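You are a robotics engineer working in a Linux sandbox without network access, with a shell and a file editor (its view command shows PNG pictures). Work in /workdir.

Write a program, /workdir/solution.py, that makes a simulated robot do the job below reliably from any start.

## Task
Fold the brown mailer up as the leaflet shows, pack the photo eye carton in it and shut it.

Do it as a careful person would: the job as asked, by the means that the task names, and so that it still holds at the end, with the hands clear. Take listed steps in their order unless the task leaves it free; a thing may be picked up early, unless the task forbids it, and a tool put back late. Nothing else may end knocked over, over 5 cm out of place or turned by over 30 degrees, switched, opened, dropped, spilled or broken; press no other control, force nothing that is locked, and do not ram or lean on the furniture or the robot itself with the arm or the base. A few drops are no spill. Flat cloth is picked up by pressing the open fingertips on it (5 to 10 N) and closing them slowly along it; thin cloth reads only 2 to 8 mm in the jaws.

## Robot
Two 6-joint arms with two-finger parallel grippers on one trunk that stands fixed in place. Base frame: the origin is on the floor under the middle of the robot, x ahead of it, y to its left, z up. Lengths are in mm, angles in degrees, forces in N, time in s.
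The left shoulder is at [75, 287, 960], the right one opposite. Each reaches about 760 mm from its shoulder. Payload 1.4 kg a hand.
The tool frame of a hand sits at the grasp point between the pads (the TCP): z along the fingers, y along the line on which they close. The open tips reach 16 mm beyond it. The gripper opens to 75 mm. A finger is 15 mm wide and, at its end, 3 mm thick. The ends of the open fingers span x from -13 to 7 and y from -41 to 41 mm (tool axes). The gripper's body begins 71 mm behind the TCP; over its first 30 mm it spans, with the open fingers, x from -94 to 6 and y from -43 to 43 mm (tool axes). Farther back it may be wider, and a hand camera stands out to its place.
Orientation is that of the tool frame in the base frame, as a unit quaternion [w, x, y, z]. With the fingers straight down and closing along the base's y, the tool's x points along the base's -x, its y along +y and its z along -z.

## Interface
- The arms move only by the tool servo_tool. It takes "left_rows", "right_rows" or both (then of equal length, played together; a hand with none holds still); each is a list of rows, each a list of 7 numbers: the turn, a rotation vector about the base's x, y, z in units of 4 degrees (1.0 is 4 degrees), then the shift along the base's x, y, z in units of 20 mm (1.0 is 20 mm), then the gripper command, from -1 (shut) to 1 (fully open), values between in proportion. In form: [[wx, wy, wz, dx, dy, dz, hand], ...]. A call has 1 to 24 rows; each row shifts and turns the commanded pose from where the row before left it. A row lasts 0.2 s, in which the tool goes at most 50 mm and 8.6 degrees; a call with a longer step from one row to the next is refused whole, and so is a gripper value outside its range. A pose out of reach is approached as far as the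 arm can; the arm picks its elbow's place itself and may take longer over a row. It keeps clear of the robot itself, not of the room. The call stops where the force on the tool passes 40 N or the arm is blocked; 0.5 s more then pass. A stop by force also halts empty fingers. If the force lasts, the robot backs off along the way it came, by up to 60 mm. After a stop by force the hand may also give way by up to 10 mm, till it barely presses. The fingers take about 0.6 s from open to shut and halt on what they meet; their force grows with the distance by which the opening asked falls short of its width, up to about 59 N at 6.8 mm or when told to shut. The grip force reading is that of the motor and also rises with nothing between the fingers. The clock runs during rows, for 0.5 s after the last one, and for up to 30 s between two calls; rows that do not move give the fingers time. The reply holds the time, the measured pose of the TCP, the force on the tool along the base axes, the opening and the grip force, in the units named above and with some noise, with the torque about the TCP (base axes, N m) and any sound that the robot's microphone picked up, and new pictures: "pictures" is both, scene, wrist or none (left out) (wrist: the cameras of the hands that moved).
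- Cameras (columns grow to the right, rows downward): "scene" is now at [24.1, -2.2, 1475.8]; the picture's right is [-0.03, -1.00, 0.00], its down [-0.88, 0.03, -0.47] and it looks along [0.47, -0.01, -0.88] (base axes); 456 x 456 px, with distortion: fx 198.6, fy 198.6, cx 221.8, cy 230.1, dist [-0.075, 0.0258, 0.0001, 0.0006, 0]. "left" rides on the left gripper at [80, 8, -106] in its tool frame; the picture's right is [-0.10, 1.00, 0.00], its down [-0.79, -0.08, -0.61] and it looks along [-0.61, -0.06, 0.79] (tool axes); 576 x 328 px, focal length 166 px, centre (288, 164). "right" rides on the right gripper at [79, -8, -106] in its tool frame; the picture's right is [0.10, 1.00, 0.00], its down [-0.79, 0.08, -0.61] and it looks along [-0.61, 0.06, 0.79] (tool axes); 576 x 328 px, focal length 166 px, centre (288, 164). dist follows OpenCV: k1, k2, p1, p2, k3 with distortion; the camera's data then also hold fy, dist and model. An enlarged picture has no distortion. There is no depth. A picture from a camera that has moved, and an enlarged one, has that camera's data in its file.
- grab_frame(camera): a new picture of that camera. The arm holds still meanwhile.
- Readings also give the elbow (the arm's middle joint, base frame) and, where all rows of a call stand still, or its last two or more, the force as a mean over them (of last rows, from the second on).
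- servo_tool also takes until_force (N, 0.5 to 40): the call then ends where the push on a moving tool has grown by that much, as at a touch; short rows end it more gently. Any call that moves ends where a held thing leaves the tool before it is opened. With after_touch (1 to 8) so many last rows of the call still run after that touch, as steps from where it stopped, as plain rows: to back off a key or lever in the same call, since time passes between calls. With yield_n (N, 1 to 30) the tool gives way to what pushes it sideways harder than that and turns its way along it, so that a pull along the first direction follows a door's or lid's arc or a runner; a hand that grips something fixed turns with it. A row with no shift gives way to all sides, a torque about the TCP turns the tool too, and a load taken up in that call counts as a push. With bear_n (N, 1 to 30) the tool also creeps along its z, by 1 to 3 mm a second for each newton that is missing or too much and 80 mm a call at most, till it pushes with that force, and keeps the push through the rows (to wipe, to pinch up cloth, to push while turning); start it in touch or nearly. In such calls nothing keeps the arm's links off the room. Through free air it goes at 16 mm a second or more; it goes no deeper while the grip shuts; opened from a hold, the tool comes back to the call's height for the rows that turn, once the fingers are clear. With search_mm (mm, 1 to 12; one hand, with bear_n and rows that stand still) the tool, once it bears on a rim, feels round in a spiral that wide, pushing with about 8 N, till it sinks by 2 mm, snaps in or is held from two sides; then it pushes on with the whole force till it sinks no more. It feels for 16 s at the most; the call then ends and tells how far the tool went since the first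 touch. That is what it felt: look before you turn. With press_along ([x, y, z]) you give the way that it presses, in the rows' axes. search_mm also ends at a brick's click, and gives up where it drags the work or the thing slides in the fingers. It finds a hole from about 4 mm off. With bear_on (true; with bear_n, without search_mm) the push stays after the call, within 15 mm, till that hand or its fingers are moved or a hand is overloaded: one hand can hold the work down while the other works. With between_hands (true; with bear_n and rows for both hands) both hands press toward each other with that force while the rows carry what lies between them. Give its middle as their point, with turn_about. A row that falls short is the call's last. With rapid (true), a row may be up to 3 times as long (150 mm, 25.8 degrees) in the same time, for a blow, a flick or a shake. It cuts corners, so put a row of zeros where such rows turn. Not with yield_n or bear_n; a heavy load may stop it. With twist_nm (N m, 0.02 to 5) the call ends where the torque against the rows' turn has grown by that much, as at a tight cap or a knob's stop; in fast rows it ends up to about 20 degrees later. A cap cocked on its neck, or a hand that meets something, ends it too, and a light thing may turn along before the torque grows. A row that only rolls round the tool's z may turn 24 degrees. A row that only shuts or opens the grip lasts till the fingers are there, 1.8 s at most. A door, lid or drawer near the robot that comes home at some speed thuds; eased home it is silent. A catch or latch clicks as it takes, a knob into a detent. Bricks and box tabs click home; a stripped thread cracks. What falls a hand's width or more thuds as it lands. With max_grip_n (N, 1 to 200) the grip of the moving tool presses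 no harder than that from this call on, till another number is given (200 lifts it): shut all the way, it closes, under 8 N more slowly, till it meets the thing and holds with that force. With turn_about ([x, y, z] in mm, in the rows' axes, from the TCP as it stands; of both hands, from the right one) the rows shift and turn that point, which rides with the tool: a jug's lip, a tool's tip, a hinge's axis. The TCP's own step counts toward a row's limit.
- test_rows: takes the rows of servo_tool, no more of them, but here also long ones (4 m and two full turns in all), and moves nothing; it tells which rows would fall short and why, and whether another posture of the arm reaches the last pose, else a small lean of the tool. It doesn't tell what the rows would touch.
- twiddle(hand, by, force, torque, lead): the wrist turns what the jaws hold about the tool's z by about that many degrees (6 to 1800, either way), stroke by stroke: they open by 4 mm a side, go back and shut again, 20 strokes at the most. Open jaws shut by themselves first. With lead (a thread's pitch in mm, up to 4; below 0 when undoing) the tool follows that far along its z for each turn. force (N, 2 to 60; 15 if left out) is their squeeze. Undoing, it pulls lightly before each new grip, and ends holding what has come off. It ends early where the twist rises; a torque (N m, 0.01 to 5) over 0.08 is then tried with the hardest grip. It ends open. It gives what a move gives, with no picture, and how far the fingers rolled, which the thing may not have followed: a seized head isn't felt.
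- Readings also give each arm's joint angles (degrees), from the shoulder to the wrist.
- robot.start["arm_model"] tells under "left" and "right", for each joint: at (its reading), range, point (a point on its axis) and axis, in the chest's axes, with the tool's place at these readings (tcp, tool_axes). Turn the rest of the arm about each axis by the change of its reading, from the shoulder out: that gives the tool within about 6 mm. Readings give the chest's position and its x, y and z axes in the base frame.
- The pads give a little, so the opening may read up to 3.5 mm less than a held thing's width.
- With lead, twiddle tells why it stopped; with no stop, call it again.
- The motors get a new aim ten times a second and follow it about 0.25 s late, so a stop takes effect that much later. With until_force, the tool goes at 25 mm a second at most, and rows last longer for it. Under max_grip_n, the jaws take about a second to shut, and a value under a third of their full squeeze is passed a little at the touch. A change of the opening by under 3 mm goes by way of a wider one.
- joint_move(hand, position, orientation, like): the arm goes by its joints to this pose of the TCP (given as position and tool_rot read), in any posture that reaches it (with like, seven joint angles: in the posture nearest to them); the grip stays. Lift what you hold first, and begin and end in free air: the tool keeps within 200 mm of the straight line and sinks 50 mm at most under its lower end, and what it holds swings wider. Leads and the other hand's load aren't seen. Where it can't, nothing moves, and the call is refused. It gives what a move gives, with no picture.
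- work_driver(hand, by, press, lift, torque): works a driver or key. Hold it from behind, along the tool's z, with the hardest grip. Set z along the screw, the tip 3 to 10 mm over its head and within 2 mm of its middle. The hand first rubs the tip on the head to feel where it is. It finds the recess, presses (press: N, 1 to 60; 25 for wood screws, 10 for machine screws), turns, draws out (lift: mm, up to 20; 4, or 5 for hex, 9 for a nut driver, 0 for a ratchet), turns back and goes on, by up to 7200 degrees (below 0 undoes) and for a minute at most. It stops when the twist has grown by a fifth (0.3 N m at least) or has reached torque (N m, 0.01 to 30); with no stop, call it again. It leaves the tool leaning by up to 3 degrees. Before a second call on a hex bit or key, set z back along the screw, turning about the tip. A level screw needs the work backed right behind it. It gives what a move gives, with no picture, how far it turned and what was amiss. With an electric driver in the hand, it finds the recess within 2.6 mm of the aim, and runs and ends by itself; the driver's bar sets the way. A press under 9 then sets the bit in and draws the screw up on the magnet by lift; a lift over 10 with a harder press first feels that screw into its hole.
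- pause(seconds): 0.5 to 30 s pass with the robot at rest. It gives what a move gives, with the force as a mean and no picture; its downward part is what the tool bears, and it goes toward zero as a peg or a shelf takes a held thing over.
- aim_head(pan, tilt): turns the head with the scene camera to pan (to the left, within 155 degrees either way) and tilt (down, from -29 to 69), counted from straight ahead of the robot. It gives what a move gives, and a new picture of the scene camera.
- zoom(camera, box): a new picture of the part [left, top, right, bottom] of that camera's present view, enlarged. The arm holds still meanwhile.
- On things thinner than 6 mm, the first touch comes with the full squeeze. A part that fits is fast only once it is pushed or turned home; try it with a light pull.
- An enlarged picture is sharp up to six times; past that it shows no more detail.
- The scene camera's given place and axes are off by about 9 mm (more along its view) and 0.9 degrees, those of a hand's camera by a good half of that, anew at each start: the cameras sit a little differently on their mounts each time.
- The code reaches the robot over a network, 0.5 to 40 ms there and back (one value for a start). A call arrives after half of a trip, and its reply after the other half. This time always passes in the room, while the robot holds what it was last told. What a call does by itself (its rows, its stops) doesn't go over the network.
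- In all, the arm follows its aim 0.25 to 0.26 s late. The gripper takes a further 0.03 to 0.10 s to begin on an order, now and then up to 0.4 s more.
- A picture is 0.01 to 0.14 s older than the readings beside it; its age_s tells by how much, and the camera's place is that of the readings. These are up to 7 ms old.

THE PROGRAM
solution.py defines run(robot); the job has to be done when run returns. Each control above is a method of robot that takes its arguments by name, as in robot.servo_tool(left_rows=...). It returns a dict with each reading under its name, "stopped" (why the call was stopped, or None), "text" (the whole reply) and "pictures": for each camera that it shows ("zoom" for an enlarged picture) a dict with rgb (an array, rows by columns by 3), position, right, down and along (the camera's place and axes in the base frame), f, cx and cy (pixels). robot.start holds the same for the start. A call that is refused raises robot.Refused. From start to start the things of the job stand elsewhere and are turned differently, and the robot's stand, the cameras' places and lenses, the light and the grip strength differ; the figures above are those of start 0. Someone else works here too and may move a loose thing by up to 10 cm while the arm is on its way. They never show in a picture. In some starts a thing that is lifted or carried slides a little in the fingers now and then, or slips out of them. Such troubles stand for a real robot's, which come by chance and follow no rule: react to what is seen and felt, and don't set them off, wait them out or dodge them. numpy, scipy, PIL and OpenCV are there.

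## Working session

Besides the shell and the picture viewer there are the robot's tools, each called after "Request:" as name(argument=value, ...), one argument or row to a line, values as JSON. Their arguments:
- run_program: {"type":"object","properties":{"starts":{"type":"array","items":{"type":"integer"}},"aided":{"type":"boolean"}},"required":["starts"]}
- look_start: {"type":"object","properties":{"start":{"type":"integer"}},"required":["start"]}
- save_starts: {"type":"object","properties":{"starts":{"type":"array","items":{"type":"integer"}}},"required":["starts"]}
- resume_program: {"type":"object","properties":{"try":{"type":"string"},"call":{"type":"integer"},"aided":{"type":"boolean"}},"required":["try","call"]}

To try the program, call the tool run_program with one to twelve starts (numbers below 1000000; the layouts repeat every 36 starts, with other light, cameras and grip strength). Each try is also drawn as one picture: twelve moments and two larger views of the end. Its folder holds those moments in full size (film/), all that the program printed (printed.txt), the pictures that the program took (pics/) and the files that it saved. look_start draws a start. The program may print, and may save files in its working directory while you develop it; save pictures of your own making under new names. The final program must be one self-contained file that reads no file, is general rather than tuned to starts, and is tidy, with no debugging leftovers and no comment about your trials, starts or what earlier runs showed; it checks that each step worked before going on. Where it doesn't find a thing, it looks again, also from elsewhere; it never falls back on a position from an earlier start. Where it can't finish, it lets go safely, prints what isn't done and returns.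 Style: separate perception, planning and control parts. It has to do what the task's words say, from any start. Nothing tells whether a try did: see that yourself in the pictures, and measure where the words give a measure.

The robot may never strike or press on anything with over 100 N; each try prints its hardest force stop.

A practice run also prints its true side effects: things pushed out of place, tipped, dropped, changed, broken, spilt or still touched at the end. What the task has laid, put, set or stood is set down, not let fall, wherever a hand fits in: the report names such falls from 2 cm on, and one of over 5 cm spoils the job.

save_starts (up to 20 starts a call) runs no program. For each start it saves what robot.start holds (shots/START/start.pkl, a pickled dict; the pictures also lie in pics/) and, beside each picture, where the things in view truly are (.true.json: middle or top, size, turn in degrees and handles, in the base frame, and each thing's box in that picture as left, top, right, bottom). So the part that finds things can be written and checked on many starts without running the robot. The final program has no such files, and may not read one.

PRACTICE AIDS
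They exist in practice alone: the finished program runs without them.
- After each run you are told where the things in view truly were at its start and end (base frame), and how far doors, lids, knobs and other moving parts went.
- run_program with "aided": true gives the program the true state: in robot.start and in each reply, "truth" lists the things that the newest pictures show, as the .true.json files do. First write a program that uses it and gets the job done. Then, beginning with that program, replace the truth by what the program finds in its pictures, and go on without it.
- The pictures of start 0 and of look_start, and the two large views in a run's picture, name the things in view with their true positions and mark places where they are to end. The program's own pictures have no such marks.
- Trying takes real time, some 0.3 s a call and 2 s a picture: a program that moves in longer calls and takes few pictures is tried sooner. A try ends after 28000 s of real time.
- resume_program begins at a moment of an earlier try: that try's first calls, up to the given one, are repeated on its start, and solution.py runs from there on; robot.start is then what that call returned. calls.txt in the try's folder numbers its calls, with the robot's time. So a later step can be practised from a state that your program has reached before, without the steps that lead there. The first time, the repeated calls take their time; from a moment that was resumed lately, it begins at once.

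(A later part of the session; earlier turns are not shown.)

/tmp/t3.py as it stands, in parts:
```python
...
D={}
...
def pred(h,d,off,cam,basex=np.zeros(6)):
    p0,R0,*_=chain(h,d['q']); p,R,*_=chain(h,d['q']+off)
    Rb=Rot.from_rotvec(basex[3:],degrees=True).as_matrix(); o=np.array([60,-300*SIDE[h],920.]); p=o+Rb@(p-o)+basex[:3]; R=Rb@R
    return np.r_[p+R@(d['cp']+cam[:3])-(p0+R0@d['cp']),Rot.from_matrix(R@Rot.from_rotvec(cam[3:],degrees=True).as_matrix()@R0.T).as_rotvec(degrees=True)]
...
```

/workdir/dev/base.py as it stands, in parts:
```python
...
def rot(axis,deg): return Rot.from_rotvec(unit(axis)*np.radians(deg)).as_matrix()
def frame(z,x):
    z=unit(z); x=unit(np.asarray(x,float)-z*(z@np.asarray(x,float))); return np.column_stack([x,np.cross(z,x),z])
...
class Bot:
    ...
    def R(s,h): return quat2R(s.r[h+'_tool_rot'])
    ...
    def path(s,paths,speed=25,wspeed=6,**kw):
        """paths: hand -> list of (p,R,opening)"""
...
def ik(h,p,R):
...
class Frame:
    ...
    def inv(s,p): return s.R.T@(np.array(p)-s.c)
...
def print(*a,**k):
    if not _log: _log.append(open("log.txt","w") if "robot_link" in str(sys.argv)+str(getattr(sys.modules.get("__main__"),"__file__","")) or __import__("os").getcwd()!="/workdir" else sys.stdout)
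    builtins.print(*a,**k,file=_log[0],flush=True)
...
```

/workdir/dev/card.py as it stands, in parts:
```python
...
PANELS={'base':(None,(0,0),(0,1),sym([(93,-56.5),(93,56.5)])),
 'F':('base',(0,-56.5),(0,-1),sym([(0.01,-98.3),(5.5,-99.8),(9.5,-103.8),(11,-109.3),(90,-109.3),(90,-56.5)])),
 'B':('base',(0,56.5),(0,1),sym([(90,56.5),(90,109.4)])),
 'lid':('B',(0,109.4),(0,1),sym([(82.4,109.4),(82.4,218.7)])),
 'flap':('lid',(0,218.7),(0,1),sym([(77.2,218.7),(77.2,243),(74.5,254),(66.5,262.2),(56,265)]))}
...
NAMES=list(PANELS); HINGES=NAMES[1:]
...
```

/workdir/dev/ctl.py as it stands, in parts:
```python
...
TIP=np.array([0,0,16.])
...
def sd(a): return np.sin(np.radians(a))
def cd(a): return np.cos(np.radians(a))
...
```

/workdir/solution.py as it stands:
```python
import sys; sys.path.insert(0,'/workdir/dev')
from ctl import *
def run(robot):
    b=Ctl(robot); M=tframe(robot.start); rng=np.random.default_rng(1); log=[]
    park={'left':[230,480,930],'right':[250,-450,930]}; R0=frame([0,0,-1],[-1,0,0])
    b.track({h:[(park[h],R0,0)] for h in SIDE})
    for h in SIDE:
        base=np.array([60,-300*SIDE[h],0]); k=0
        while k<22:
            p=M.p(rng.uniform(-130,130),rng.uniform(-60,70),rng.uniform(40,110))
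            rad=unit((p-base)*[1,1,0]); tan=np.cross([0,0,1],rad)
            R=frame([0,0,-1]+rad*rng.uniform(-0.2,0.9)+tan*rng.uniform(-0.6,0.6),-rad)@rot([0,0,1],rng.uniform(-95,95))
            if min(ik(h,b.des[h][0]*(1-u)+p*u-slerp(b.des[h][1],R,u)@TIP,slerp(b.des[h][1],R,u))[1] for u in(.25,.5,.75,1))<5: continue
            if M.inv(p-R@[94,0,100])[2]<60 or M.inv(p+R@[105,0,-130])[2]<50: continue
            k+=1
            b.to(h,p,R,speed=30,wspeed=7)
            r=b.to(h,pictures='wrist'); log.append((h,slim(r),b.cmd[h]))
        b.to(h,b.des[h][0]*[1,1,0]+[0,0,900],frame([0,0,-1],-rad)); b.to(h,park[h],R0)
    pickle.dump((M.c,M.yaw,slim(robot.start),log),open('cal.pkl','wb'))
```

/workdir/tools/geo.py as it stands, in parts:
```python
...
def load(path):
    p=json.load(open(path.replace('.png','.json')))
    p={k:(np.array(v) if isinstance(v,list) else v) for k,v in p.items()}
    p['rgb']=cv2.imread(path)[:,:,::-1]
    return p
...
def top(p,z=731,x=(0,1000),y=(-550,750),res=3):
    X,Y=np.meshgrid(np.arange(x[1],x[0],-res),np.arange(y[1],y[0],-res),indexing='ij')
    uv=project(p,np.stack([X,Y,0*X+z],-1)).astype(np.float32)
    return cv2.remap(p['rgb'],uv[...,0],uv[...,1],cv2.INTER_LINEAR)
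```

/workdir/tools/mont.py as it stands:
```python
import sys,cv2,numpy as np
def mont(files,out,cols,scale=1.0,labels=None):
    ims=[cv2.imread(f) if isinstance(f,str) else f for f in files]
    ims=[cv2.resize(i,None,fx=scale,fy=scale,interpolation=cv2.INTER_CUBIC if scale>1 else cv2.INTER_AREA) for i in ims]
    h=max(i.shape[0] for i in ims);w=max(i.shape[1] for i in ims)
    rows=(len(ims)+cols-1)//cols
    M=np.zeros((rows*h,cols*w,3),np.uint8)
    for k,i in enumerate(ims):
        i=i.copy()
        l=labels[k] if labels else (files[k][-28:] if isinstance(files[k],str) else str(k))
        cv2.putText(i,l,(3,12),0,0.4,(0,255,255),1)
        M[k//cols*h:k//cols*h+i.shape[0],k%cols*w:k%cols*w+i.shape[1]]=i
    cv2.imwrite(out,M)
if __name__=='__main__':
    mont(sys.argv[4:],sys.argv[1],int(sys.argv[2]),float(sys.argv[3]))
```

View /workdir/v/017_start16.png

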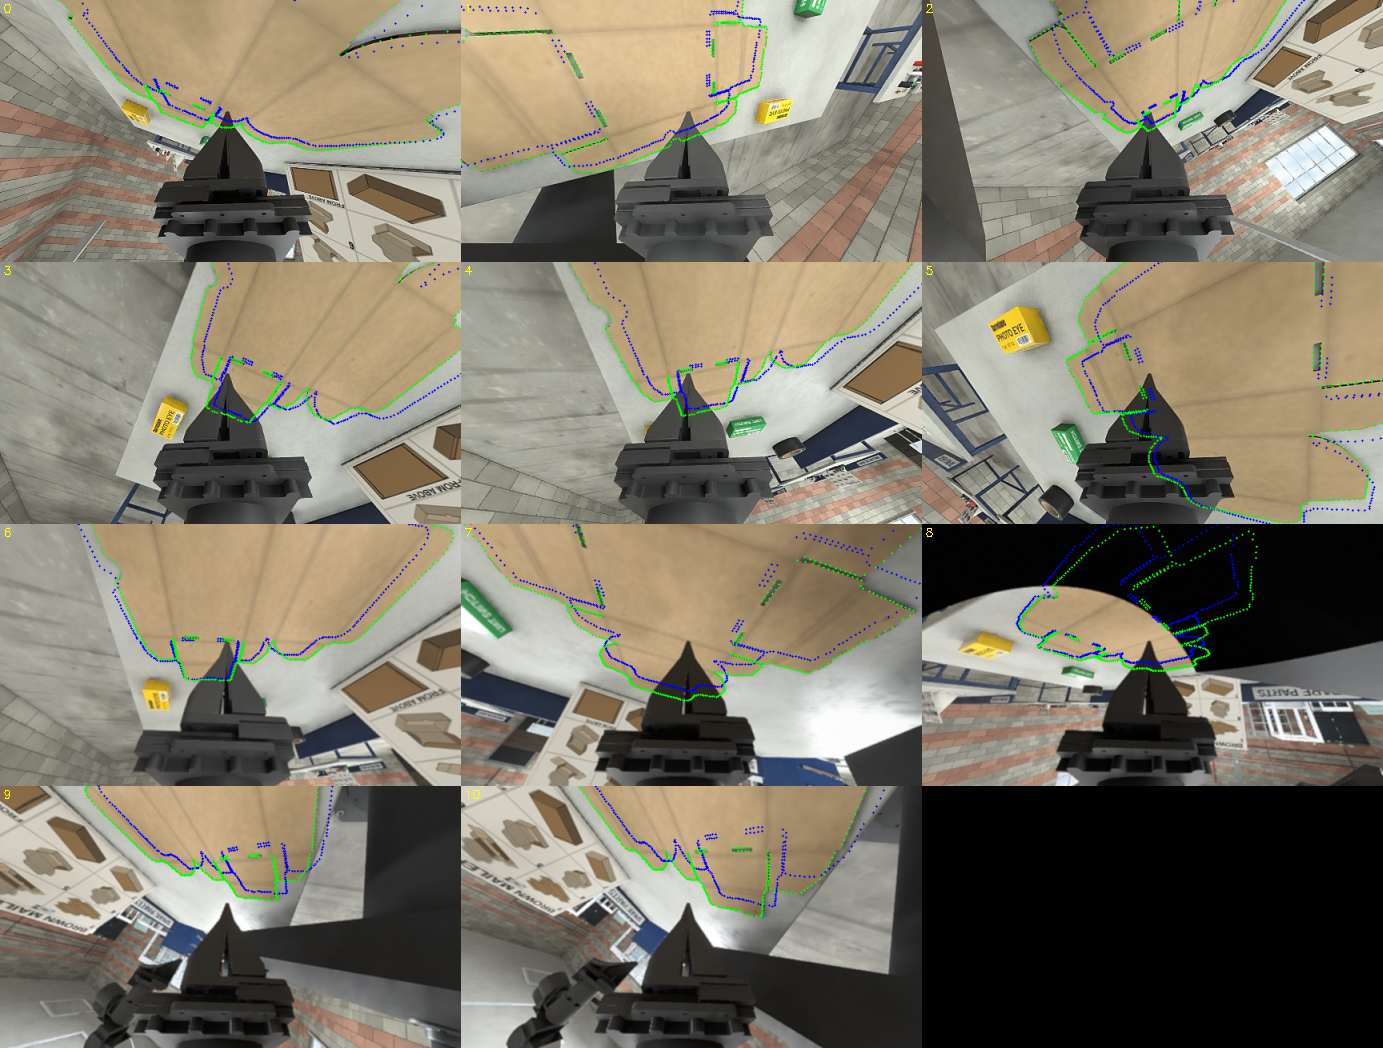

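```bash
cd /workdir
cat > /tmp/t5.py <<'E'
exec(open('/tmp/t3.py').read().split("if __name__")[0])
keys=list(D)
Hh=np.array([0.35,1.2,0.85,0.8,0.7,0.7])
def res(v,raw=False,mode=0):
    r=[];pr=[]
    G,B,br=v[:6],v[6:12],v[12:15]
    for i,key in enumerate(keys):
        w=v[15+18*i:33+18*i]; h=key[1]
        for d in D[key]:
            off=w[:6]+G*d['g']+B*np.clip((d['qc']-d['q'])/Hh,-1,1)
            z=pred(h,d,off,w[6:12],np.r_[w[12:15],w[15:18]+br])-d['x']
            r.append(z if raw else np.linalg.solve(np.linalg.cholesky(d['C']+np.diag([.3,.3,.3,.05,.05,.05])**2),z))
        pr+=[w[:6]/[.6,.5,.5,2.5,2,1.5],w[6:9]/3.5,w[9:12]/.5,w[12:15]/10,w[15:18]/.2]
    if raw: return np.array(r)
    return np.r_[np.ravel(r),np.ravel(np.concatenate(pr)),v[:15]/1]
s=least_squares(res,np.zeros(15+72),max_nfev=8)
print(res(s.x,True).std(0)); np.set_printoptions(precision=3); print(s.x[:6],s.x[6:12],s.x[12:15]); np.set_printoptions(precision=2);print(s.x[15:].reshape(4,18)); print(np.mean([d['g'] for d in D[keys[0]]],0),np.std([d['g'] for d in D[keys[0]]],0))
E
python3 /tmp/t5.py; ls shots/3 shots/3/pics; python3 -c "
import json;t=json.load(open('/workdir/shots/3/pics/000_scene.true.json'))
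for x in (t if isinstance(t,list) else t.get('things',t)): print(str(x)[:200])"; cat tools/geo.py
```

```text
[0.61 0.54 0.42 0.1  0.1  0.08]
[0.    0.039 0.084 0.254 0.579 0.   ] [-0.175 -0.071 -0.031 -0.05  -0.104 -0.062] [-0.045 -0.739 -0.572]
[[  0.42  -0.01   0.04   3.38   2.25  -0.45  -7.23   3.7    0.23   0.78   0.48  -0.1   15.95  -1.22  -3.03   0.06  -0.07  -0.05]
 [  0.2   -0.08  -0.17   2.58  -1.61  -1.89  -1.81   2.57   4.33  -0.3    0.02  -0.32  10.12  -0.29  -2.7   -0.09  -0.22   0.02]
 [ -0.11  -0.54  -0.3   -2.77   0.71   0.77  -5.71  -0.94   1.76  -0.22   0.13  -0.05 -11.05   1.88  -0.11   0.13   0.42   0.01]
 [ -0.1    0.19  -0.17  -0.64  -1.94  -1.61   2.12  -2.3   -3.62  -0.61   0.02  -0.06  -1.32   0.     0.32  -0.11  -0.16  -0.01]]
[0.   8.53 4.98 0.51 0.04 0.  ] [0.   2.9  0.44 0.46 0.22 0.  ]
shots/3:
pics
start.pkl

shots/3/pics:
000_left.json
000_left.png
000_left.true.json
000_right.json
000_right.png
000_right.true.json
000_scene.json
000_scene.png
000_scene.true.json
{'name': 'brown mailer', 'centre': [381.0, -27.0, 731.0], 'size': [186.0, 113.0, 3.0], 'yaw': -36.0, 'tilt': 0, 'foot_top_z': [730.0, 733.0], 'box': [168, 213, 222, 272]}
{'name': 'photo eye carton', 'centre': [602.0, -206.0, 743.0], 'size': [95.0, 48.0, 26.0], 'yaw': 87.0, 'tilt': 0, 'foot_top_z': [730.0, 756.0], 'box': [216, 166, 244, 185]}
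{'name': 'brown mailer inside', 'top': [383.0, -24.0, 733.0], 'size': [142.0, 86.0], 'yaw': -36.0}
{'name': 'leaflet', 'centre': [637.0, 324.0, 863.0], 'size': [420.0, 193.0, 265.0], 'yaw': -62.0, 'tilt': 0, 'foot_top_z': [730.0, 995.0], 'box': [-15, 103, 150, 258]}
{'name': 'brown mailer left lid wing', 'centre': [396.0, 166.0, 731.0], 'handles': [[389.0, 186.0, 731.0]], 'moves': 'turns', 'axis': [0.59, 0.81, 0.0], 'pivot': [410.0, 153.0, 731.0], 'now': 0.0, 'sh
{'name': 'brown mailer tuck flap', 'centre': [523.0, 169.0, 731.0], 'handles': [[531.0, 181.0, 731.0]], 'moves': 'turns', 'axis': [0.81, -0.59, 0.0], 'pivot': [509.0, 150.0, 731.0], 'now': -0.0, 'shut
{'name': 'brown mailer left back ear', 'centre': [336.0, 106.0, 731.0], 'handles': [[317.0, 115.0, 731.0]], 'moves': 'turns', 'axis': [0.59, 0.81, 0.0], 'pivot': [357.0, 93.0, 731.0], 'now': 0.0, 'shu
{'name': 'brown mailer lid', 'centre': [477.0, 106.0, 731.0], 'moves': 'turns', 'axis': [0.81, -0.59, 0.0], 'pivot': [445.0, 62.0, 731.0], 'now': -0.0, 'shut_open': [90.0, 0.0], 'box': [125, 202, 176,
import numpy as np, cv2, json, pickle, glob
def load(path):
    p=json.load(open(path.replace('.png','.json')))
    p={k:(np.array(v) if isinstance(v,list) else v) for k,v in p.items()}
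    p['rgb']=cv2.imread(path)[:,:,::-1]
    return p
def project(p,P):
    d=np.asarray(P,float)-p['position']; z=d@p['along']
    x=d@p['right']/z;y=d@p['down']/z
    if 'dist' in p:
        k1,k2,p1,p2,k3=p['dist'];r2=x*x+y*y;g=1+k1*r2+k2*r2*r2+k3*r2**3
        x,y=x*g+2*p1*x*y+p2*(r2+2*x*x),y*g+p1*(r2+2*y*y)+2*p2*x*y
    return np.stack([p['cx']+p['f']*x,p['cy']+p.get('fy',p['f'])*y],-1)
def top(p,z=731,x=(0,1000),y=(-550,750),res=3):
    X,Y=np.meshgrid(np.arange(x[1],x[0],-res),np.arange(y[1],y[0],-res),indexing='ij')
    uv=project(p,np.stack([X,Y,0*X+z],-1)).astype(np.float32)
    return cv2.remap(p['rgb'],uv[...,0],uv[...,1],cv2.INTER_LINEAR)
```

```bash
cd /workdir && cat > /tmp/t6.py <<'E'
import sys; sys.path.insert(0,'/workdir/dev'); sys.path.insert(0,'/workdir/tools')
from card import *
from geo import *
from mont import mont
ims=[]
for s in range(18):
    p=load(f'shots/{s}/pics/000_scene.png'); im=top(p,x=(50,950),y=(-400,560),res=4)[:,:,::-1].copy()
    px=lambda P:np.round(np.stack([(560-P[...,1])/4,(950-P[...,0])/4],-1)).astype(np.int32)
    T={}
    for c in('scene','left','right'):
        for t in json.load(open(f'shots/{s}/pics/000_{c}.true.json')): T[t['name']]=t
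    for n,t in T.items():
        if 'size' in t and 'centre' in t and n!='brown mailer':
            a,b=t['size'][:2]; P=np.array([[a,b,0],[-a,b,0],[-a,-b,0],[a,-b,0]])/2@rot([0,0,1],t['yaw']).T+t['centre']
            cv2.polylines(im,[px(P)],True,(0,0,255),1)
    m=T['brown mailer']
    for n in NAMES:
        P=np.c_[PANELS[n][3],np.zeros(len(PANELS[n][3]))]@rot([0,0,1],m['yaw']).T+m['centre']; cv2.polylines(im,[px(P)],True,(255,0,0),1)
    for y in(300,-300): cv2.circle(im,tuple(px(np.array([60,y]))),4,(0,255,0),-1)
    ims.append(im)
mont(ims,'v/a.png',6,1.0)
E
python3 /tmp/t6.py
```

```text
Traceback (most recent call last):
  File "/tmp/t6.py", line 11, in <module>
    for t in json.load(open(f'shots/{s}/pics/000_{c}.true.json')): T[t['name']]=t
                                                                     ~^^^^^^^^
TypeError: string indices must be integers, not 'str'
```

View /workdir/v/a.png

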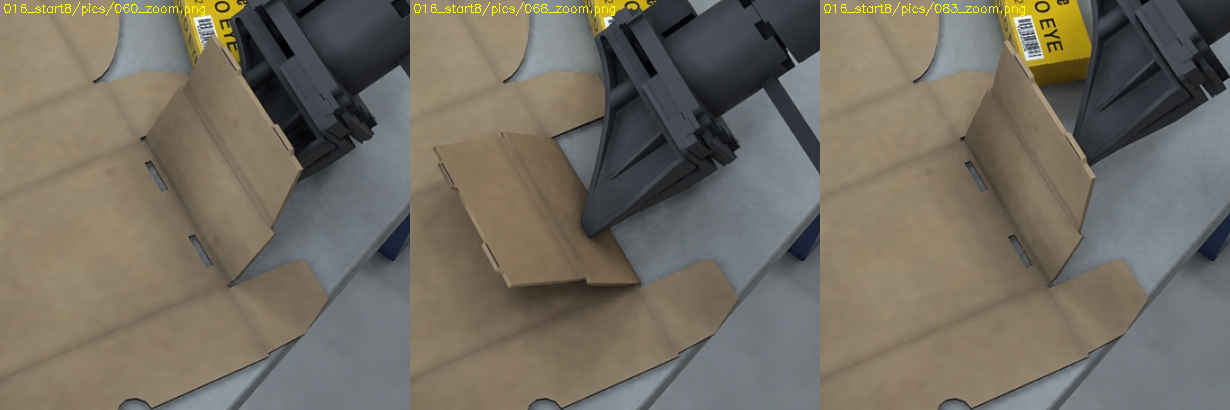

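```bash
cd /workdir && sed -i "s|for t in json.load(open(f'shots/{s}/pics/000_{c}.true.json')): T|for t in json.load(open(f'shots/{s}/pics/000_{c}.true.json'))['things']: T|" /tmp/t6.py && python3 /tmp/t6.py
```

```text
(no output)
```

View /workdir/v/a.png

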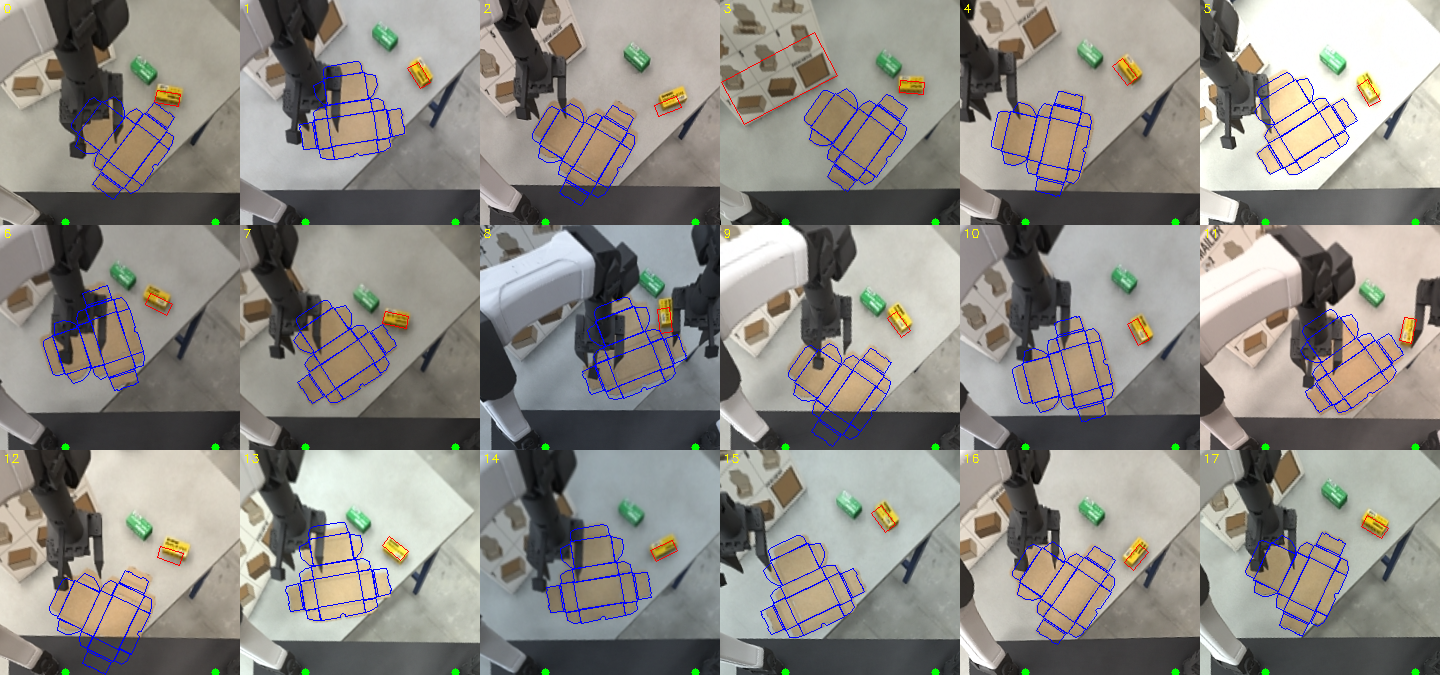

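```bash
cd /workdir && cat > /tmp/t7.py <<'E'
import sys; sys.path.insert(0,'/workdir/dev')
from ctl import *
# max tilt by direction (body leaning toward azimuth a, relative: 0=inward/away from base, 90 = sideways, 180=toward the base)
for r in (300,350,400,450,500,550,600):
    row=[]
    for z in (735,780):
      for a in (0,45,90,135):
        best=[]
        for j in(-60,0,60):
            m=-99
            for t in range(-40,91,2):
                ax=np.array([cd(a)*sd(t),sd(a)*sd(t),cd(t)]); R=frame(-ax,[-1,0,0.01])@rot([0,0,1],j)
                q,mm=ik('right',np.array([60+r,-300,z])-R@TIP,R)
                if mm>2: m=t
            best.append(m)
        row.append('/'.join(f'{x:3d}' for x in best))
    print(r,' | '.join(row))
E
python3 /tmp/t7.py
```

```text
300  40/ 38/ 40 |  48/ 46/ 48 |  74/ 72/ 70 |  84/ 84/ 82 |  36/ 34/ 36 |  44/ 42/ 44 |  74/ 72/ 70 |  84/ 84/ 84
350  32/ 28/ 32 |  38/ 36/ 40 |  70/ 68/ 70 |  82/ 82/ 82 |  28/ 26/ 28 |  36/ 34/ 36 |  68/ 66/ 68 |  82/ 84/ 82
400  22/ 18/ 22 |  28/ 26/ 30 |  62/ 62/ 66 |  80/ 84/ 82 |  20/ 16/ 20 |  26/ 22/ 26 |  62/ 60/ 64 |  80/ 84/ 84
450  12/  8/ 12 |  16/ 12/ 18 |  50/ 46/ 58 |  78/ 86/ 84 |  10/  6/ 10 |  14/ 10/ 16 |  50/ 46/ 56 |  78/ 86/ 86
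500   2/ -4/  2 |   2/ -4/  2 |  16/-99/ 32 |  78/ 88/ 88 |   0/ -4/  0 |   0/ -6/  0 |  10/-99/ 26 |  78/ 90/ 88
550 -10/-14/-10 | -14/-22/-16 | -99/-99/-99 |  78/ 90/ 90 | -12/-16/-12 | -16/-22/-16 | -99/-99/-99 |  78/ 90/ 90
600 -22/-26/-22 | -30/-40/-34 | -99/-99/-99 |  76/ 90/ 90 | -22/-26/-22 | -32/-99/-36 | -99/-99/-99 |  76/ 90/ 90
```

```bash
cd /workdir
mkdir -p src && cat > src/a_geom.py <<'E'
"""Fold the brown mailer, pack the photo eye carton in it and shut the lid.

Lengths are in mm, angles in degrees, forces in N. The parts, in order: geometry, models of the
card and of the arms, perception, planning, control, and the job itself.
"""
from collections import namedtuple

import cv2
import numpy as np
from scipy import ndimage
from scipy.optimize import least_squares
from scipy.spatial.transform import Rotation

# ---------------------------------------------------------------------------------- geometry

EX, EY, EZ = np.eye(3)
HANDS = ('left', 'right')
OTHER = {'left': 'right', 'right': 'left'}
SIGN = {'left': -1, 'right': 1}
TABLE = 730.0


class Failure(Exception):
    """A step could not be finished."""


def vec(*values):
    return np.array(values, float)


def sin(angle):
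    return np.sin(np.radians(angle))


def cos(angle):
    return np.cos(np.radians(angle))


def bearing(v):
    return np.degrees(np.arctan2(v[1], v[0]))


def wrap(angle, period=360):
    return (angle + period / 2) % period - period / 2


def unit(v):
    v = np.asarray(v, float)
    return v / (np.linalg.norm(v, axis=-1, keepdims=True) + 1e-12)


def turn(axis, angle):
    """Rotation matrix about a unit axis."""
    x, y, z = axis
    k = np.array([[0, -z, y], [z, 0, -x], [-y, x, 0]])
    return np.eye(3) + sin(angle) * k + (1 - cos(angle)) * k @ k


def from_rotvec(v):
    return turn(unit(v), np.linalg.norm(v))


def to_rotvec(rot):
    return Rotation.from_matrix(rot).as_rotvec(degrees=True)


def blend(rot0, rot1, share):
    return from_rotvec(to_rotvec(rot1 @ rot0.T) * share) @ rot0


def axes(z, x):
    """Orientation with the given z, and with its x as near to the given one as can be."""
    z = unit(z)
    x = unit(np.asarray(x, float) - z * (z @ x))
    return np.column_stack([x, np.cross(z, x), z])


class Place:
    """A frame lying on the table top."""

    def __init__(self, x, y, yaw):
        self.origin, self.yaw, self.rot = vec(x, y, TABLE), yaw, turn(EZ, yaw)

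    def world(self, points):
        return self.origin + np.asarray(points, float) @ self.rot.T

    def local(self, points):
        return (np.asarray(points, float) - self.origin) @ self.rot

    def values(self):
        return vec(*self.origin[:2], self.yaw)
E
cat > src/b_card.py <<'E'


# ---------------------------------------------------------------------------- model: the card
# The mailer's frame lies under the middle of its floor: x to its right, y toward its lid.

HALF = 1.5
Panel = namedtuple('Panel', 'parent hinge outward outline')


def mirrored(outline):
    return [(-x, y) for x, y in outline[::-1]]


def flipped(outline):
    return [(x, -y) for x, y in outline[::-1]]


def cut_pattern():
    """The panels of the flat blank, each with the crease that joins it to its parent."""
    def whole(half):
        return half + mirrored(half)

    def band(half):
        return half + flipped(half)

    panels = {
        'floor': Panel(None, (0, 0), (0, 1), whole([(93, -56.5), (93, 56.5)])),
        'front': Panel('floor', (0, -56.5), (0, -1), whole(
            [(0.01, -98.3), (5.5, -99.8), (9.5, -103.8), (11, -109.3), (90, -109.3), (90, -56.5)])),
        'back': Panel('floor', (0, 56.5), (0, 1), whole([(90, 56.5), (90, 109.4)])),
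        'lid': Panel('back', (0, 109.4), (0, 1), whole([(82.4, 109.4), (82.4, 218.7)])),
        'flap': Panel('lid', (0, 218.7), (0, 1), whole(
            [(77.2, 218.7), (77.2, 243), (74.5, 254), (66.5, 262.2), (56, 265)]))}
    ear = [(90, 59.5), (138.3, 59.5), (142.3, 63.5), (142.3, 91.3), (117, 105.3), (90, 107.3)]
    wing = [(82.4, 112.3), (89, 113.3), (96, 117.3), (104, 124), (112, 133.5), (119, 144.5),
            (125.8, 158), (125.8, 196.3), (82.4, 211.8)]
    outer = band([(93, -56.5), (99, -57.8), (146, -57.8)])
    top = band([(146, -53.6), (153, -53.4)])
    inner = band([(153, -53.4), (204, -50.6), (204, -39.5), (206.7, -38), (206.7, -21), (204, -19.5)])
    for side in HANDS:
        for name, parent, x, outline in (
                ('front ear', 'front', 90, flipped(ear)), ('back ear', 'back', 90, ear),
                ('wing', 'lid', 82.4, wing), ('outer', 'floor', 93, outer),
                ('top', side + ' outer', 146, top), ('inner', side + ' top', 153, inner)):
            panels[f'{side} {name}'] = Panel(parent, (x * SIGN[side], 0), (SIGN[side], 0),
                                             outline if side == 'right' else mirrored(outline))
    return panels


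PANELS = cut_pattern()
NAMES = list(PANELS)
SLOTS = [[(s * x, t * y) for x, y in ((84.5, 17.8), (89, 17.8), (89, 41.3), (84.5, 41.3))]
         for s in (1, -1) for t in (1, -1)]


def panel_poses(angles):
    """For each panel (rot, shift), which take its flat mid-plane points to the mailer's frame."""
    poses = {'floor': (np.eye(3), vec(0, 0, HALF))}
    for name in NAMES[1:]:
        panel = PANELS[name]
        rot, shift = poses[panel.parent]
        fold = turn((panel.outward[1], -panel.outward[0], 0), angles.get(name, 0.0))
        hinge = vec(*panel.hinge, 0)
        poses[name] = rot @ fold, shift + rot @ (hinge - fold @ hinge)
    return poses


def rim_samples(step=4.0):
    """Rows of (panel, x, y, outward x, outward y, joined panel or -1) along all outlines."""
    outlines = [np.array(PANELS[name].outline, np.float32) for name in NAMES]
    loops = [(i, loop, 1) for i, loop in enumerate(outlines)]
    loops += [(0, np.array(slot, np.float32), -1) for slot in SLOTS]
    rows = []
    for index, loop, sense in loops:
        sense *= np.sign(cv2.contourArea(loop, True))
        for a, b in zip(loop, np.roll(loop, -1, 0)):
            length = np.linalg.norm(b - a)
            if length < 5:
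                continue
            along = (b - a) / length
            outward = sense * vec(along[1], -along[0])
            count = max(1, int((length - 2) / step))
            for share in (np.arange(count) + 0.5) / count:
                point = a + along * (1 + share * (length - 2))
                probe = tuple(map(float, point + 0.5 * outward))
                joined = [i for i, other in enumerate(outlines)
                          if i != index and cv2.pointPolygonTest(other, probe, False) > 0]
                rows.append((index, *point, *outward, joined[0] if joined else -1))
    return np.array(rows)


RIM = rim_samples()
E
cat > src/c_arm.py <<'E'


# ---------------------------------------------------------------------------- model: the arms
# An arm's pose is that of its tip: the point midway between the ends of its fingers.

TIP = vec(0, 0, 16)
Sighting = namedtuple('Sighting', 'joints lead mount position rot weight')


class Arm:
    """Kinematics of one arm, and the errors between what its motors read and where it truly is."""
    LOW = vec(-148, -88, 2, -88, 2, -118)
    HIGH = vec(173, 118, 175, 88, 178, 118)
    LINKS = np.array([[20, 0, 0], [0, 0, 264], [-60, 0, 245], [0, 0, 74], [0, 0, 0], [44, 0, 182.3]])
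    CENTRES = np.array([[0, 0, 0], [0, 0, 132], [-54, 0, 122], [0, 0, 55], [0, 0, 35], [0, 0, 90]])
    MASSES = vec(0.15, 1.47, 0.98, 0.47, 0.4, 0.8)
    STIFFNESS = vec(80, 80, 80, 10, 10, 10)            # N m per radian
    FRICTION = vec(0.35, 1.2, 0.85, 0.8, 0.7, 0.7)     # lead of the command that starts a joint
    SAG = vec(0, 0.039, 0.084, 0.254, 0.579, 0)        # degrees per N m of weight
    PLAY = vec(0.175, 0.071, 0.031, 0.05, 0.104, 0.062)
    # Unknown at the start: joint offsets, camera shift and turn, shoulder shift and turn.
    USUAL = vec(*[0] * 16, -0.75, 0)
    SPREAD = vec(0.5, 0.5, 0.5, 2.5, 2, 1.5, 4, 4, 4, 0.5, 0.5, 0.5, 16, 14, 8, 0.3, 0.4, 1)

    def __init__(self, hand, shoulder):
        self.sign, self.shoulder = SIGN[hand], np.asarray(shoulder, float)
        self.errors, self.sightings = self.USUAL.copy(), []

    def links(self, q):
        """Each joint's point and axis and each link's orientation, then the tip."""
        s, point, rot = self.sign, self.shoulder, np.eye(3)
        points, spins, rots = [], [], []
        for axis, angle, link in zip((s * EZ, EY, EY, EY, s * EX, s * EZ), q - vec(0, 0, 0, 0, 90, 0),
                                     self.LINKS):
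            points.append(point)
            spins.append(rot @ axis)
            rot = rot @ turn(axis, angle)
            rots.append(rot)
            point = point + rot @ link
        return np.array(points), np.array(spins), np.array(rots), point

    def forward(self, q):
        _, _, rots, tip = self.links(q)
        return tip, rots[-1]

    def inverse(self, tip, rot):
        """Joint angles for a pose, and how far they are from the nearest limit."""
        wrist = tip - rot @ self.LINKS[5] - self.shoulder
        heading = bearing(wrist)
        r = turn(EZ, -heading) @ rot
        pitch = (bearing((r[2, 2], r[0, 2])) + 60) % 360 - 60
        out, up = np.hypot(*wrist[:2]) - 20 - 74 * sin(pitch), wrist[2] - 74 * cos(pitch)
        upper, lower, span = 264, np.hypot(60, 245), np.hypot(out, up)
        bend = np.degrees(np.arccos(np.clip((span**2 - upper**2 - lower**2) / (2 * upper * lower), -1, 1)))
        shoulder = bearing((up, out)) - bearing((upper + lower * cos(bend), lower * sin(bend)))
        elbow = bend + bearing((245, 60))
        q = vec(self.sign * heading, shoulder, elbow, pitch - shoulder - elbow,
                90 - self.sign * np.degrees(np.arcsin(np.clip(r[1, 2], -1, 1))),
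                self.sign * bearing((r[1, 1], r[1, 0])))
        return q, min((q - self.LOW).min(), (self.HIGH - q).min(), 0.7 * (upper + lower - span))

    def sag(self, q):
        points, spins, rots, _ = self.links(q)
        centres = points + np.einsum('kij,kj->ki', rots, self.CENTRES)
        mass = np.cumsum(self.MASSES[::-1])[::-1, None]
        moment = np.cumsum((self.MASSES[:, None] * centres)[::-1], 0)[::-1] - mass * points
        return self.SAG * (np.cross(moment, -0.00981 * EZ) * spins).sum(1)

    def give(self, q, force):
        """The lead of the command over the joints that makes the tip push with this force."""
        points, spins, _, tip = self.links(q)
        return np.degrees(np.cross(spins, tip - points) @ force / 1000 / self.STIFFNESS)

    def true_pose(self, q, lead, errors=None):
        """Where the tip truly is at these readings; lead is the command less the reading."""
        errors = self.errors if errors is None else errors
        tip, rot = self.forward(q + errors[:6] + self.sag(q) - self.PLAY * np.clip(lead / self.FRICTION, -1, 1))
        lean = from_rotvec(errors[15:])
        return self.shoulder + errors[12:15] + lean @ (tip - self.shoulder), lean @ rot

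    def readings(self, tip, rot):
        """The readings at which the tip truly has this pose, and their margin to the limits."""
        lean = from_rotvec(self.errors[15:])
        q, margin = self.inverse(self.shoulder + (tip - self.shoulder - self.errors[12:15]) @ lean, lean.T @ rot)
        q = q - self.errors[:6] - self.sag(q)
        return q, min((q - self.LOW).min(), (self.HIGH - q).min(), margin + 3)

    def camera_pose(self, q, lead, mount, errors=None):
        errors = self.errors if errors is None else errors
        tip, rot = self.true_pose(q, lead, errors)
        return tip + rot @ (mount[0] + errors[6:9]), rot @ from_rotvec(errors[9:12]) @ mount[1]

    def learn(self, sighting):
        """Refit the errors to all measured poses of the hand's camera."""
        self.sightings.append(sighting)

        def misfit(errors):
            rows = [(errors - self.USUAL) / self.SPREAD]
            for seen in self.sightings:
                position, rot = self.camera_pose(seen.joints, seen.lead, seen.mount, errors)
                rows.append(seen.weight @ np.r_[position - seen.position, to_rotvec(rot @ seen.rot.T)])
            return np.concatenate(rows)

        fit = least_squares(misfit, self.errors, x_scale=self.SPREAD, max_nfev=4)
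        self.errors = fit.x
        return np.sqrt(np.mean(fit.fun[-6:] ** 2))
E
cat > src/d_see.py <<'E'


# -------------------------------------------------------------------------------- perception

class View:
    """A picture together with the best known pose of its camera."""

    def __init__(self, picture):
        self.rgb = picture['rgb']
        self.position = np.array(picture['position'], float)
        self.rot = axes(picture['along'], np.array(picture['right'], float))
        self.focal = vec(picture['f'], picture.get('fy') or picture['f'])
        self.centre = vec(picture['cx'], picture['cy']) - 0.5
        self.dist = picture.get('dist')
        self.colours()

    def colours(self):
        """Balance the colours on the grey of the table, then mark card and gripper."""
        smooth = cv2.GaussianBlur(self.rgb.astype(np.float32), (0, 0), 0.7)
        light = smooth.mean(2)
        warmth = (smooth[..., 0] + 8) / (smooth[..., 2] + 8)
        bright = light > 0.6 * np.percentile(light, 97)
        coolest = np.percentile(warmth[bright], 8)
        grey = np.median(smooth[bright & (warmth < 1.12 * coolest) & (warmth > 0.95 * coolest)], 0)
        self.tint = smooth / grey
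        red, green, blue = self.tint.transpose(2, 0, 1)
        self.light, self.chroma = self.tint.mean(2), red - blue
        self.strength = self.chroma / (red + 0.05)
        self.hue = (green - blue) / np.maximum(self.chroma, 1e-3)
        self.brown = ((self.strength > 0.15) & (self.strength < 0.72) & (self.hue > 0.25) & (self.hue < 0.95)
                      & (self.light > 0.22))
        dark = ((self.light < 0.56) & (self.strength < 0.15)).astype(np.uint8)
        self.dark = cv2.morphologyEx(dark, cv2.MORPH_OPEN, np.ones((5, 5), np.uint8)) > 0

    def nudge(self, change):
        self.position = self.position + change[:3]
        self.rot = from_rotvec(change[3:]) @ self.rot

    def depth(self, points):
        return (points - self.position) @ self.rot[:, 2]

    def pixels(self, points, change=None):
        position, rot = self.position, self.rot
        if change is not None:
            position, rot = position + change[:3], from_rotvec(change[3:]) @ rot
        seen = (np.asarray(points, float) - position) @ rot
        flat = seen[..., :2] / np.maximum(seen[..., 2:], 1.0)
        if self.dist is not None:
            r2 = np.minimum((flat**2).sum(-1, keepdims=True), 4.0)
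            flat = flat * (1 + self.dist[0] * r2 + self.dist[1] * r2**2)
        return self.centre + self.focal * flat

    def inside(self, pixels, border=3):
        return ((pixels >= border) & (pixels < vec(*self.light.shape[::-1]) - 1 - border)).all(-1)


def sample(image, pixels):
    grid = np.asarray(pixels, np.float32).reshape(len(pixels), -1, 2)
    values = cv2.remap(image.astype(np.float32), grid, None, cv2.INTER_LINEAR, borderMode=cv2.BORDER_REPLICATE)
    return values.reshape(pixels.shape[:-1] + image.shape[2:])


def peak(response, steps, reach):
    """Offset and height of the best response in each row, favouring the near ones."""
    best = np.argmax(response * (1 - 0.5 * (steps / reach) ** 2), 1).clip(1, len(steps) - 2)
    before, at, after = (response[np.arange(len(best)), best + k] for k in (-1, 0, 1))
    fine = np.clip(0.5 * (before - after) / np.minimum(before - 2 * at + after, -1e-6), -1, 1)
    return steps[best] + (steps[1] - steps[0]) * fine, at


def match_outline(view, points, outward, change, reach):
    """Where the card ends along the normal of each outline point of the flat blank."""
    pixels = view.pixels(points, change)
    along = unit(view.pixels(points + 0.5 * np.cross(EZ, outward), change) - pixels)
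    normal = view.pixels(points + 0.5 * outward, change) - pixels
    normal = unit(normal - along * (normal * along).sum(1, keepdims=True))
    steps = np.arange(-reach - 1, reach + 1.01, 0.5)
    line = pixels[:, None] + steps[:, None] * normal[:, None]
    chroma = sample(view.chroma, line)
    drop, steps, line = chroma[:, :-4] - chroma[:, 4:], steps[2:-2], line[:, 2:-2]
    drop[sample(view.dark, line + 3 * normal[:, None]) > 0.1] = 0
    drop[sample(view.brown, line - 2 * normal[:, None]) < 0.5] = 0
    offset, height = peak(drop, steps, reach)
    found = (view.depth(points) > 30) & view.inside(pixels) & (height > 0.05) & (sample(view.dark, pixels) < 0.5)
    return (pixels + offset[:, None] * normal)[found], normal[found], found


def robust_step(misfit, values, centre, spread, scale, share):
    """One reweighted Gauss-Newton step; gives the new values and their information matrix."""
    residual = misfit(values)
    slope = np.array([(misfit(values + 0.01 * e) - residual) / 0.01 for e in np.eye(len(values))]).T
    weight = share / (1 + (residual / scale) ** 2) ** 2 / scale**2
    information = slope.T @ (weight[:, None] * slope) + np.diag(spread**-2.0)
    pull = slope.T @ (weight * residual) + (values - centre) / spread**2
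    return values - np.linalg.solve(information, pull), information


def locate_camera(view, place):
    """Correct a view's pose by the outline of the flat blank; gives its covariance, or None."""
    rim = RIM[RIM[:, 5] < 0]
    points = place.world(np.c_[rim[:, 1:3], np.full(len(rim), 2 * HALF)])
    outward = np.c_[rim[:, 3:5], np.zeros(len(rim))] @ place.rot.T
    change, spread = np.zeros(6), vec(15, 15, 15, 4, 4, 4)
    for reach in (30, 24, 16, 10, 6, 4, 2.5, 2, 2):
        targets, normals, found = match_outline(view, points, outward, change, reach)
        if found.sum() < 40:
            return None

        def misfit(values):
            return ((view.pixels(points[found], values) - targets) * normals).sum(1)

        for _ in range(3):
            change, information = robust_step(misfit, change, 0, spread, reach / 4, 0.25 if reach < 5 else 0.05)
    if (np.abs(misfit(change)) < 0.7).sum() < 110:
        return None
    view.nudge(change)
    return np.linalg.inv(information)
E
cat > src/f_ctl.py <<'E'


# ----------------------------------------------------------------------------------- control

Goal = namedtuple('Goal', 'tip rot opening force', defaults=(None,) * 4)
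NO_FORCE = np.zeros(3)


class Hands:
    """Moves the fingertips along true paths in spite of soft, sticky joints."""

    def __init__(self, robot):
        self.robot, self.reply = robot, robot.start
        self.arms, self.command, self.goal, self.bias = {}, {}, {}, {}
        for hand in HANDS:
            points = robot.start['arm_model'][hand]['point']
            self.arms[hand] = Arm(hand, vec(*points[0][:2], points[1][2]) + robot.start['chest position'])
            self.restart(hand, self.opening(hand))

    def restart(self, hand, opening):
        """Take the present pose as the command, as the robot does at the start and after a stop."""
        self.command[hand] = *self.read_pose(hand), opening
        self.goal[hand] = Goal(*self.pose(hand), opening, NO_FORCE)
        self.bias[hand] = np.zeros(6)

    def read_pose(self, hand):
        w, x, y, z = self.reply[hand + '_tool_rot']
        rot = Rotation.from_quat([x, y, z, w]).as_matrix()
        return self.reply[hand + '_position'] + rot @ TIP, rot

    def joints(self, hand):
        return self.arms[hand].inverse(*self.read_pose(hand))[0]

    def lead(self, hand):
        return self.arms[hand].inverse(*self.command[hand][:2])[0] - self.joints(hand)

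    def pose(self, hand):
        return self.arms[hand].true_pose(self.joints(hand), self.lead(hand))

    def tip(self, hand):
        return self.pose(hand)[0]

    def opening(self, hand):
        return self.reply[hand + '_opening']

    def send(self, steps, **options):
        """Play lists of (joint command, opening), one list for each hand and all of one length."""
        poses = {hand: [self.command[hand]] for hand in steps}
        for step in zip(*steps.values()):
            ends = {hand: (*self.arms[hand].forward(np.clip(q, Arm.LOW + 0.5, Arm.HIGH - 0.5)), opening)
                    for hand, (q, opening) in zip(steps, step)}
            count = max(self.pieces(poses[hand][-1], ends[hand], 44, 8) for hand in steps)
            for hand in steps:
                (tip0, rot0, open0), (tip1, rot1, open1) = poses[hand][-1], ends[hand]
                poses[hand] += [(tip0 + (tip1 - tip0) * s, blend(rot0, rot1, s), open0 + (open1 - open0) * s)
                                for s in np.arange(1, count + 1) / count]
        total = len(next(iter(poses.values()))) - 1
        for first in range(0, total, 24):
            batch = {hand: path[first:first + 25] for hand, path in poses.items()}
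            rows = {hand + '_rows': [self.row(a, b) for a, b in zip(path, path[1:])] for hand, path in batch.items()}
            self.reply = self.robot.servo_tool(**rows, pictures='none', **options)
            for hand, path in batch.items():
                self.command[hand] = path[-1]
            if self.reply['stopped']:
                for hand in steps:
                    self.restart(hand, self.command[hand][2])
                return False
        return True

    @staticmethod
    def pieces(start, end, length, angle):
        return int(np.ceil(max(np.linalg.norm(end[0] - start[0]) / length,
                               np.linalg.norm(to_rotvec(end[1] @ start[1].T)) / angle, 1)))

    @staticmethod
    def row(start, end):
        shift = end[0] - end[1] @ TIP - start[0] + start[1] @ TIP
        return [*map(float, to_rotvec(end[1] @ start[1].T) / 4), *map(float, shift / 20),
                float(np.clip(end[2] / 37.5 - 1, -1, 1))]

    def follow(self, paths, speed=20, spin=6, **options):
        """Run through lists of goals; the command leads each joint by its friction and its load."""
        steps = {hand: [] for hand in paths}
        last = {hand: self.arms[hand].readings(*self.pose(hand))[0] for hand in paths}
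        for index in range(max(map(len, paths.values()))):
            ends = {hand: Goal(*(old if new is None else new
                                 for old, new in zip(self.goal[hand], path[min(index, len(path) - 1)])))
                    for hand, path in paths.items()}
            count = max(max(self.pieces(self.goal[hand], end, speed, spin),
                            int(np.linalg.norm(end.force - self.goal[hand].force) / 4))
                        for hand, end in ends.items())
            for hand, end in ends.items():
                arm, start = self.arms[hand], self.goal[hand]
                for s in np.arange(1, count + 1) / count:
                    q, _ = arm.readings(start.tip + (end.tip - start.tip) * s, blend(start.rot, end.rot, s))
                    lead = (Arm.FRICTION + Arm.PLAY) * np.tanh((q - last[hand]) / 0.12) + self.bias[hand]
                    lead += arm.give(q, start.force + (end.force - start.force) * s)
                    steps[hand].append((q + lead, start.opening + (end.opening - start.opening) * s))
                    last[hand] = q
                self.goal[hand] = end
        return self.send(steps, **options)

    def move(self, hand, *goals, **options):
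        return self.follow({hand: goals}, **options)

    def settle(self, hand, tolerance=1.2, tries=4, free=None):
        """Work off the remaining error, except along the free direction; what a load took stays as bias."""
        arm, goal = self.arms[hand], self.goal[hand]
        for attempt in range(tries + 1):
            tip, rot = self.pose(hand)
            error = goal.tip - tip
            if free is not None:
                error -= free * (error @ free)
            if np.linalg.norm(error) < tolerance or attempt == tries:
                return np.linalg.norm(error)
            q = self.joints(hand)
            missing = arm.readings(tip + error, goal.rot)[0] - arm.readings(tip, rot)[0]
            load = arm.give(q, goal.force)
            lead, way = self.lead(hand) - load - self.bias[hand], np.sign(missing)
            loaded = lead * way > 1.3 * Arm.FRICTION
            self.bias[hand] = self.bias[hand] + np.where(loaded, lead - 1.3 * Arm.FRICTION * way, 0)
            lead = np.where(lead * way > 0.6 * Arm.FRICTION, way * np.minimum(lead * way, 1.3 * Arm.FRICTION),
                            0.85 * Arm.FRICTION * way)
            lead = np.where(np.abs(missing) > 0.08, missing + lead, 0.5 * (self.lead(hand) - load - self.bias[hand]))
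            self.send({hand: [(q + lead + load + self.bias[hand], goal.opening)]})

    def hand_view(self, hand):
        """A picture of the hand's camera, and the camera's nominal pose on the tool."""
        view = View(self.robot.grab_frame(camera=hand)['pictures'][hand])
        tip, rot = self.read_pose(hand)
        mount = (view.position - tip) @ rot, rot.T @ view.rot
        view.position, view.rot = self.arms[hand].camera_pose(self.joints(hand), self.lead(hand), mount)
        return view, mount
E
cat > build.py <<'E'
import glob,sys
src=''.join(open(f).read() for f in sorted(glob.glob('/workdir/src/[a-z]_*.py')))
open('/workdir/dev/sol.py','w').write(src)
if len(sys.argv)>1: open('/workdir/solution.py','w').write(src)
print(len(src.split('\n')),'lines')
E
python3 build.py && cat > /tmp/t8.py <<'E'
import sys; sys.path.insert(0,'/workdir/dev')
from sol import *
import base,pickle,time
np.set_printoptions(precision=2,suppress=True,linewidth=170)
for run in ('017_start16','017_start5'):
  c,yaw,st,log=pickle.load(open(f'runs/{run}/cal.pkl','rb')); M=Place(c[0],c[1],yaw)
  class Rb: start=st
  H=Hands(Rb); S={h:[] for h in HANDS}; hist={h:[] for h in HANDS}
  for h,r,cmd in log:
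    t=time.time(); H.reply=r; H.command[h]=(cmd[0]+cmd[1]@TIP,cmd[1],0); Rb.grab_frame=staticmethod(lambda camera:r)
    v,mount=H.hand_view(h); C=locate_camera(v,M)
    if C is None: print('fail'); continue
    W=np.linalg.inv(np.linalg.cholesky(C+np.diag(vec(.5,.5,.4,.09,.09,.08)**2)))
    s=Sighting(H.joints(h),H.lead(h),mount,v.position,v.rot,W); chi=H.arms[h].learn(s); S[h].append(s); hist[h].append(H.arms[h].errors.copy())
  for h in HANDS:
    a=H.arms[h]; print(run,h,a.shoulder,a.errors,f'{time.time()-t:.1f}s')
    print('  tip rms after n:',[round(float(np.sqrt(np.mean([np.sum((a.true_pose(s.joints,s.lead,e)[0]-a.true_pose(s.joints,s.lead)[0])**2) for s in S[h]]))),1) for e in hist[h]])
    s=S[h][3]; p,R=a.true_pose(s.joints,0*s.lead); print(a.readings(p,R)[0]-s.joints)
E
python3 /tmp/t8.py
```

```text
540 lines
017_start16 left [ 60. 300. 960.] [ 0.2  -0.02  0.03  3.39  2.26 -0.47 -7.2   3.78  0.31  0.79  0.48 -0.08 15.28 -1.37 -3.    0.02 -0.8  -0.81] 0.6s
  tip rms after n: [6.1, 2.3, 1.3, 1.2, 0.3, 0.5, 0.6, 0.4, 0.4, 0.4, 0.4, 0.4, 0.3, 0.2, 0.2, 0.2, 0.2, 0.2, 0.2, 0.1, 0.0, 0.0]
[0.   0.   0.01 0.04 0.02 0.  ]
017_start16 right [  60. -300.  960.] [-0.07 -0.05 -0.18  2.58 -1.61 -1.91 -1.77  2.59  4.22 -0.31  0.01 -0.3   9.48 -0.15 -2.71 -0.13 -0.98 -0.28] 0.9s
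  tip rms after n: [4.2, 4.5, 2.6, 0.8, 0.8, 0.9, 0.9, 0.8, 0.7, 0.7, 0.8, 0.8, 0.6, 0.6, 0.5, 0.4, 0.4, 0.4, 0.3, 0.3, 0.0, 0.0]
[-0.    0.    0.01  0.03 -0.01 -0.  ]
017_start5 left [ 60.1 300.1 960.1] [  0.09  -0.64  -0.27  -2.81   0.72   0.73  -5.63  -0.97   2.03  -0.22   0.12  -0.06 -11.3    1.68   0.29   0.1   -0.21  -0.34] 0.5s
  tip rms after n: [6.1, 2.3, 1.0, 0.8, 0.8, 0.6, 0.5, 0.5, 0.4, 0.5, 0.5, 0.6, 0.3, 0.1, 0.2, 0.2, 0.2, 0.2, 0.2, 0.1, 0.0, 0.0]
[ 0.   -0.   -0.01 -0.02  0.01 -0.  ]
017_start5 right [  60.1 -299.9  960.1] [-0.13  0.21 -0.16 -0.66 -1.94 -1.57  2.13 -2.4  -3.7  -0.62  0.02 -0.09 -1.79  0.07  0.39 -0.15 -0.91 -0.53] 0.8s
  tip rms after n: [6.9, 4.7, 2.0, 0.7, 0.3, 0.3, 0.4, 0.4, 0.2, 0.2, 0.3, 0.2, 0.1, 0.1, 0.1, 0.2, 0.2, 0.2, 0.2, 0.2, 0.1, 0.0]
[ 0.   -0.    0.    0.   -0.01 -0.  ]
```

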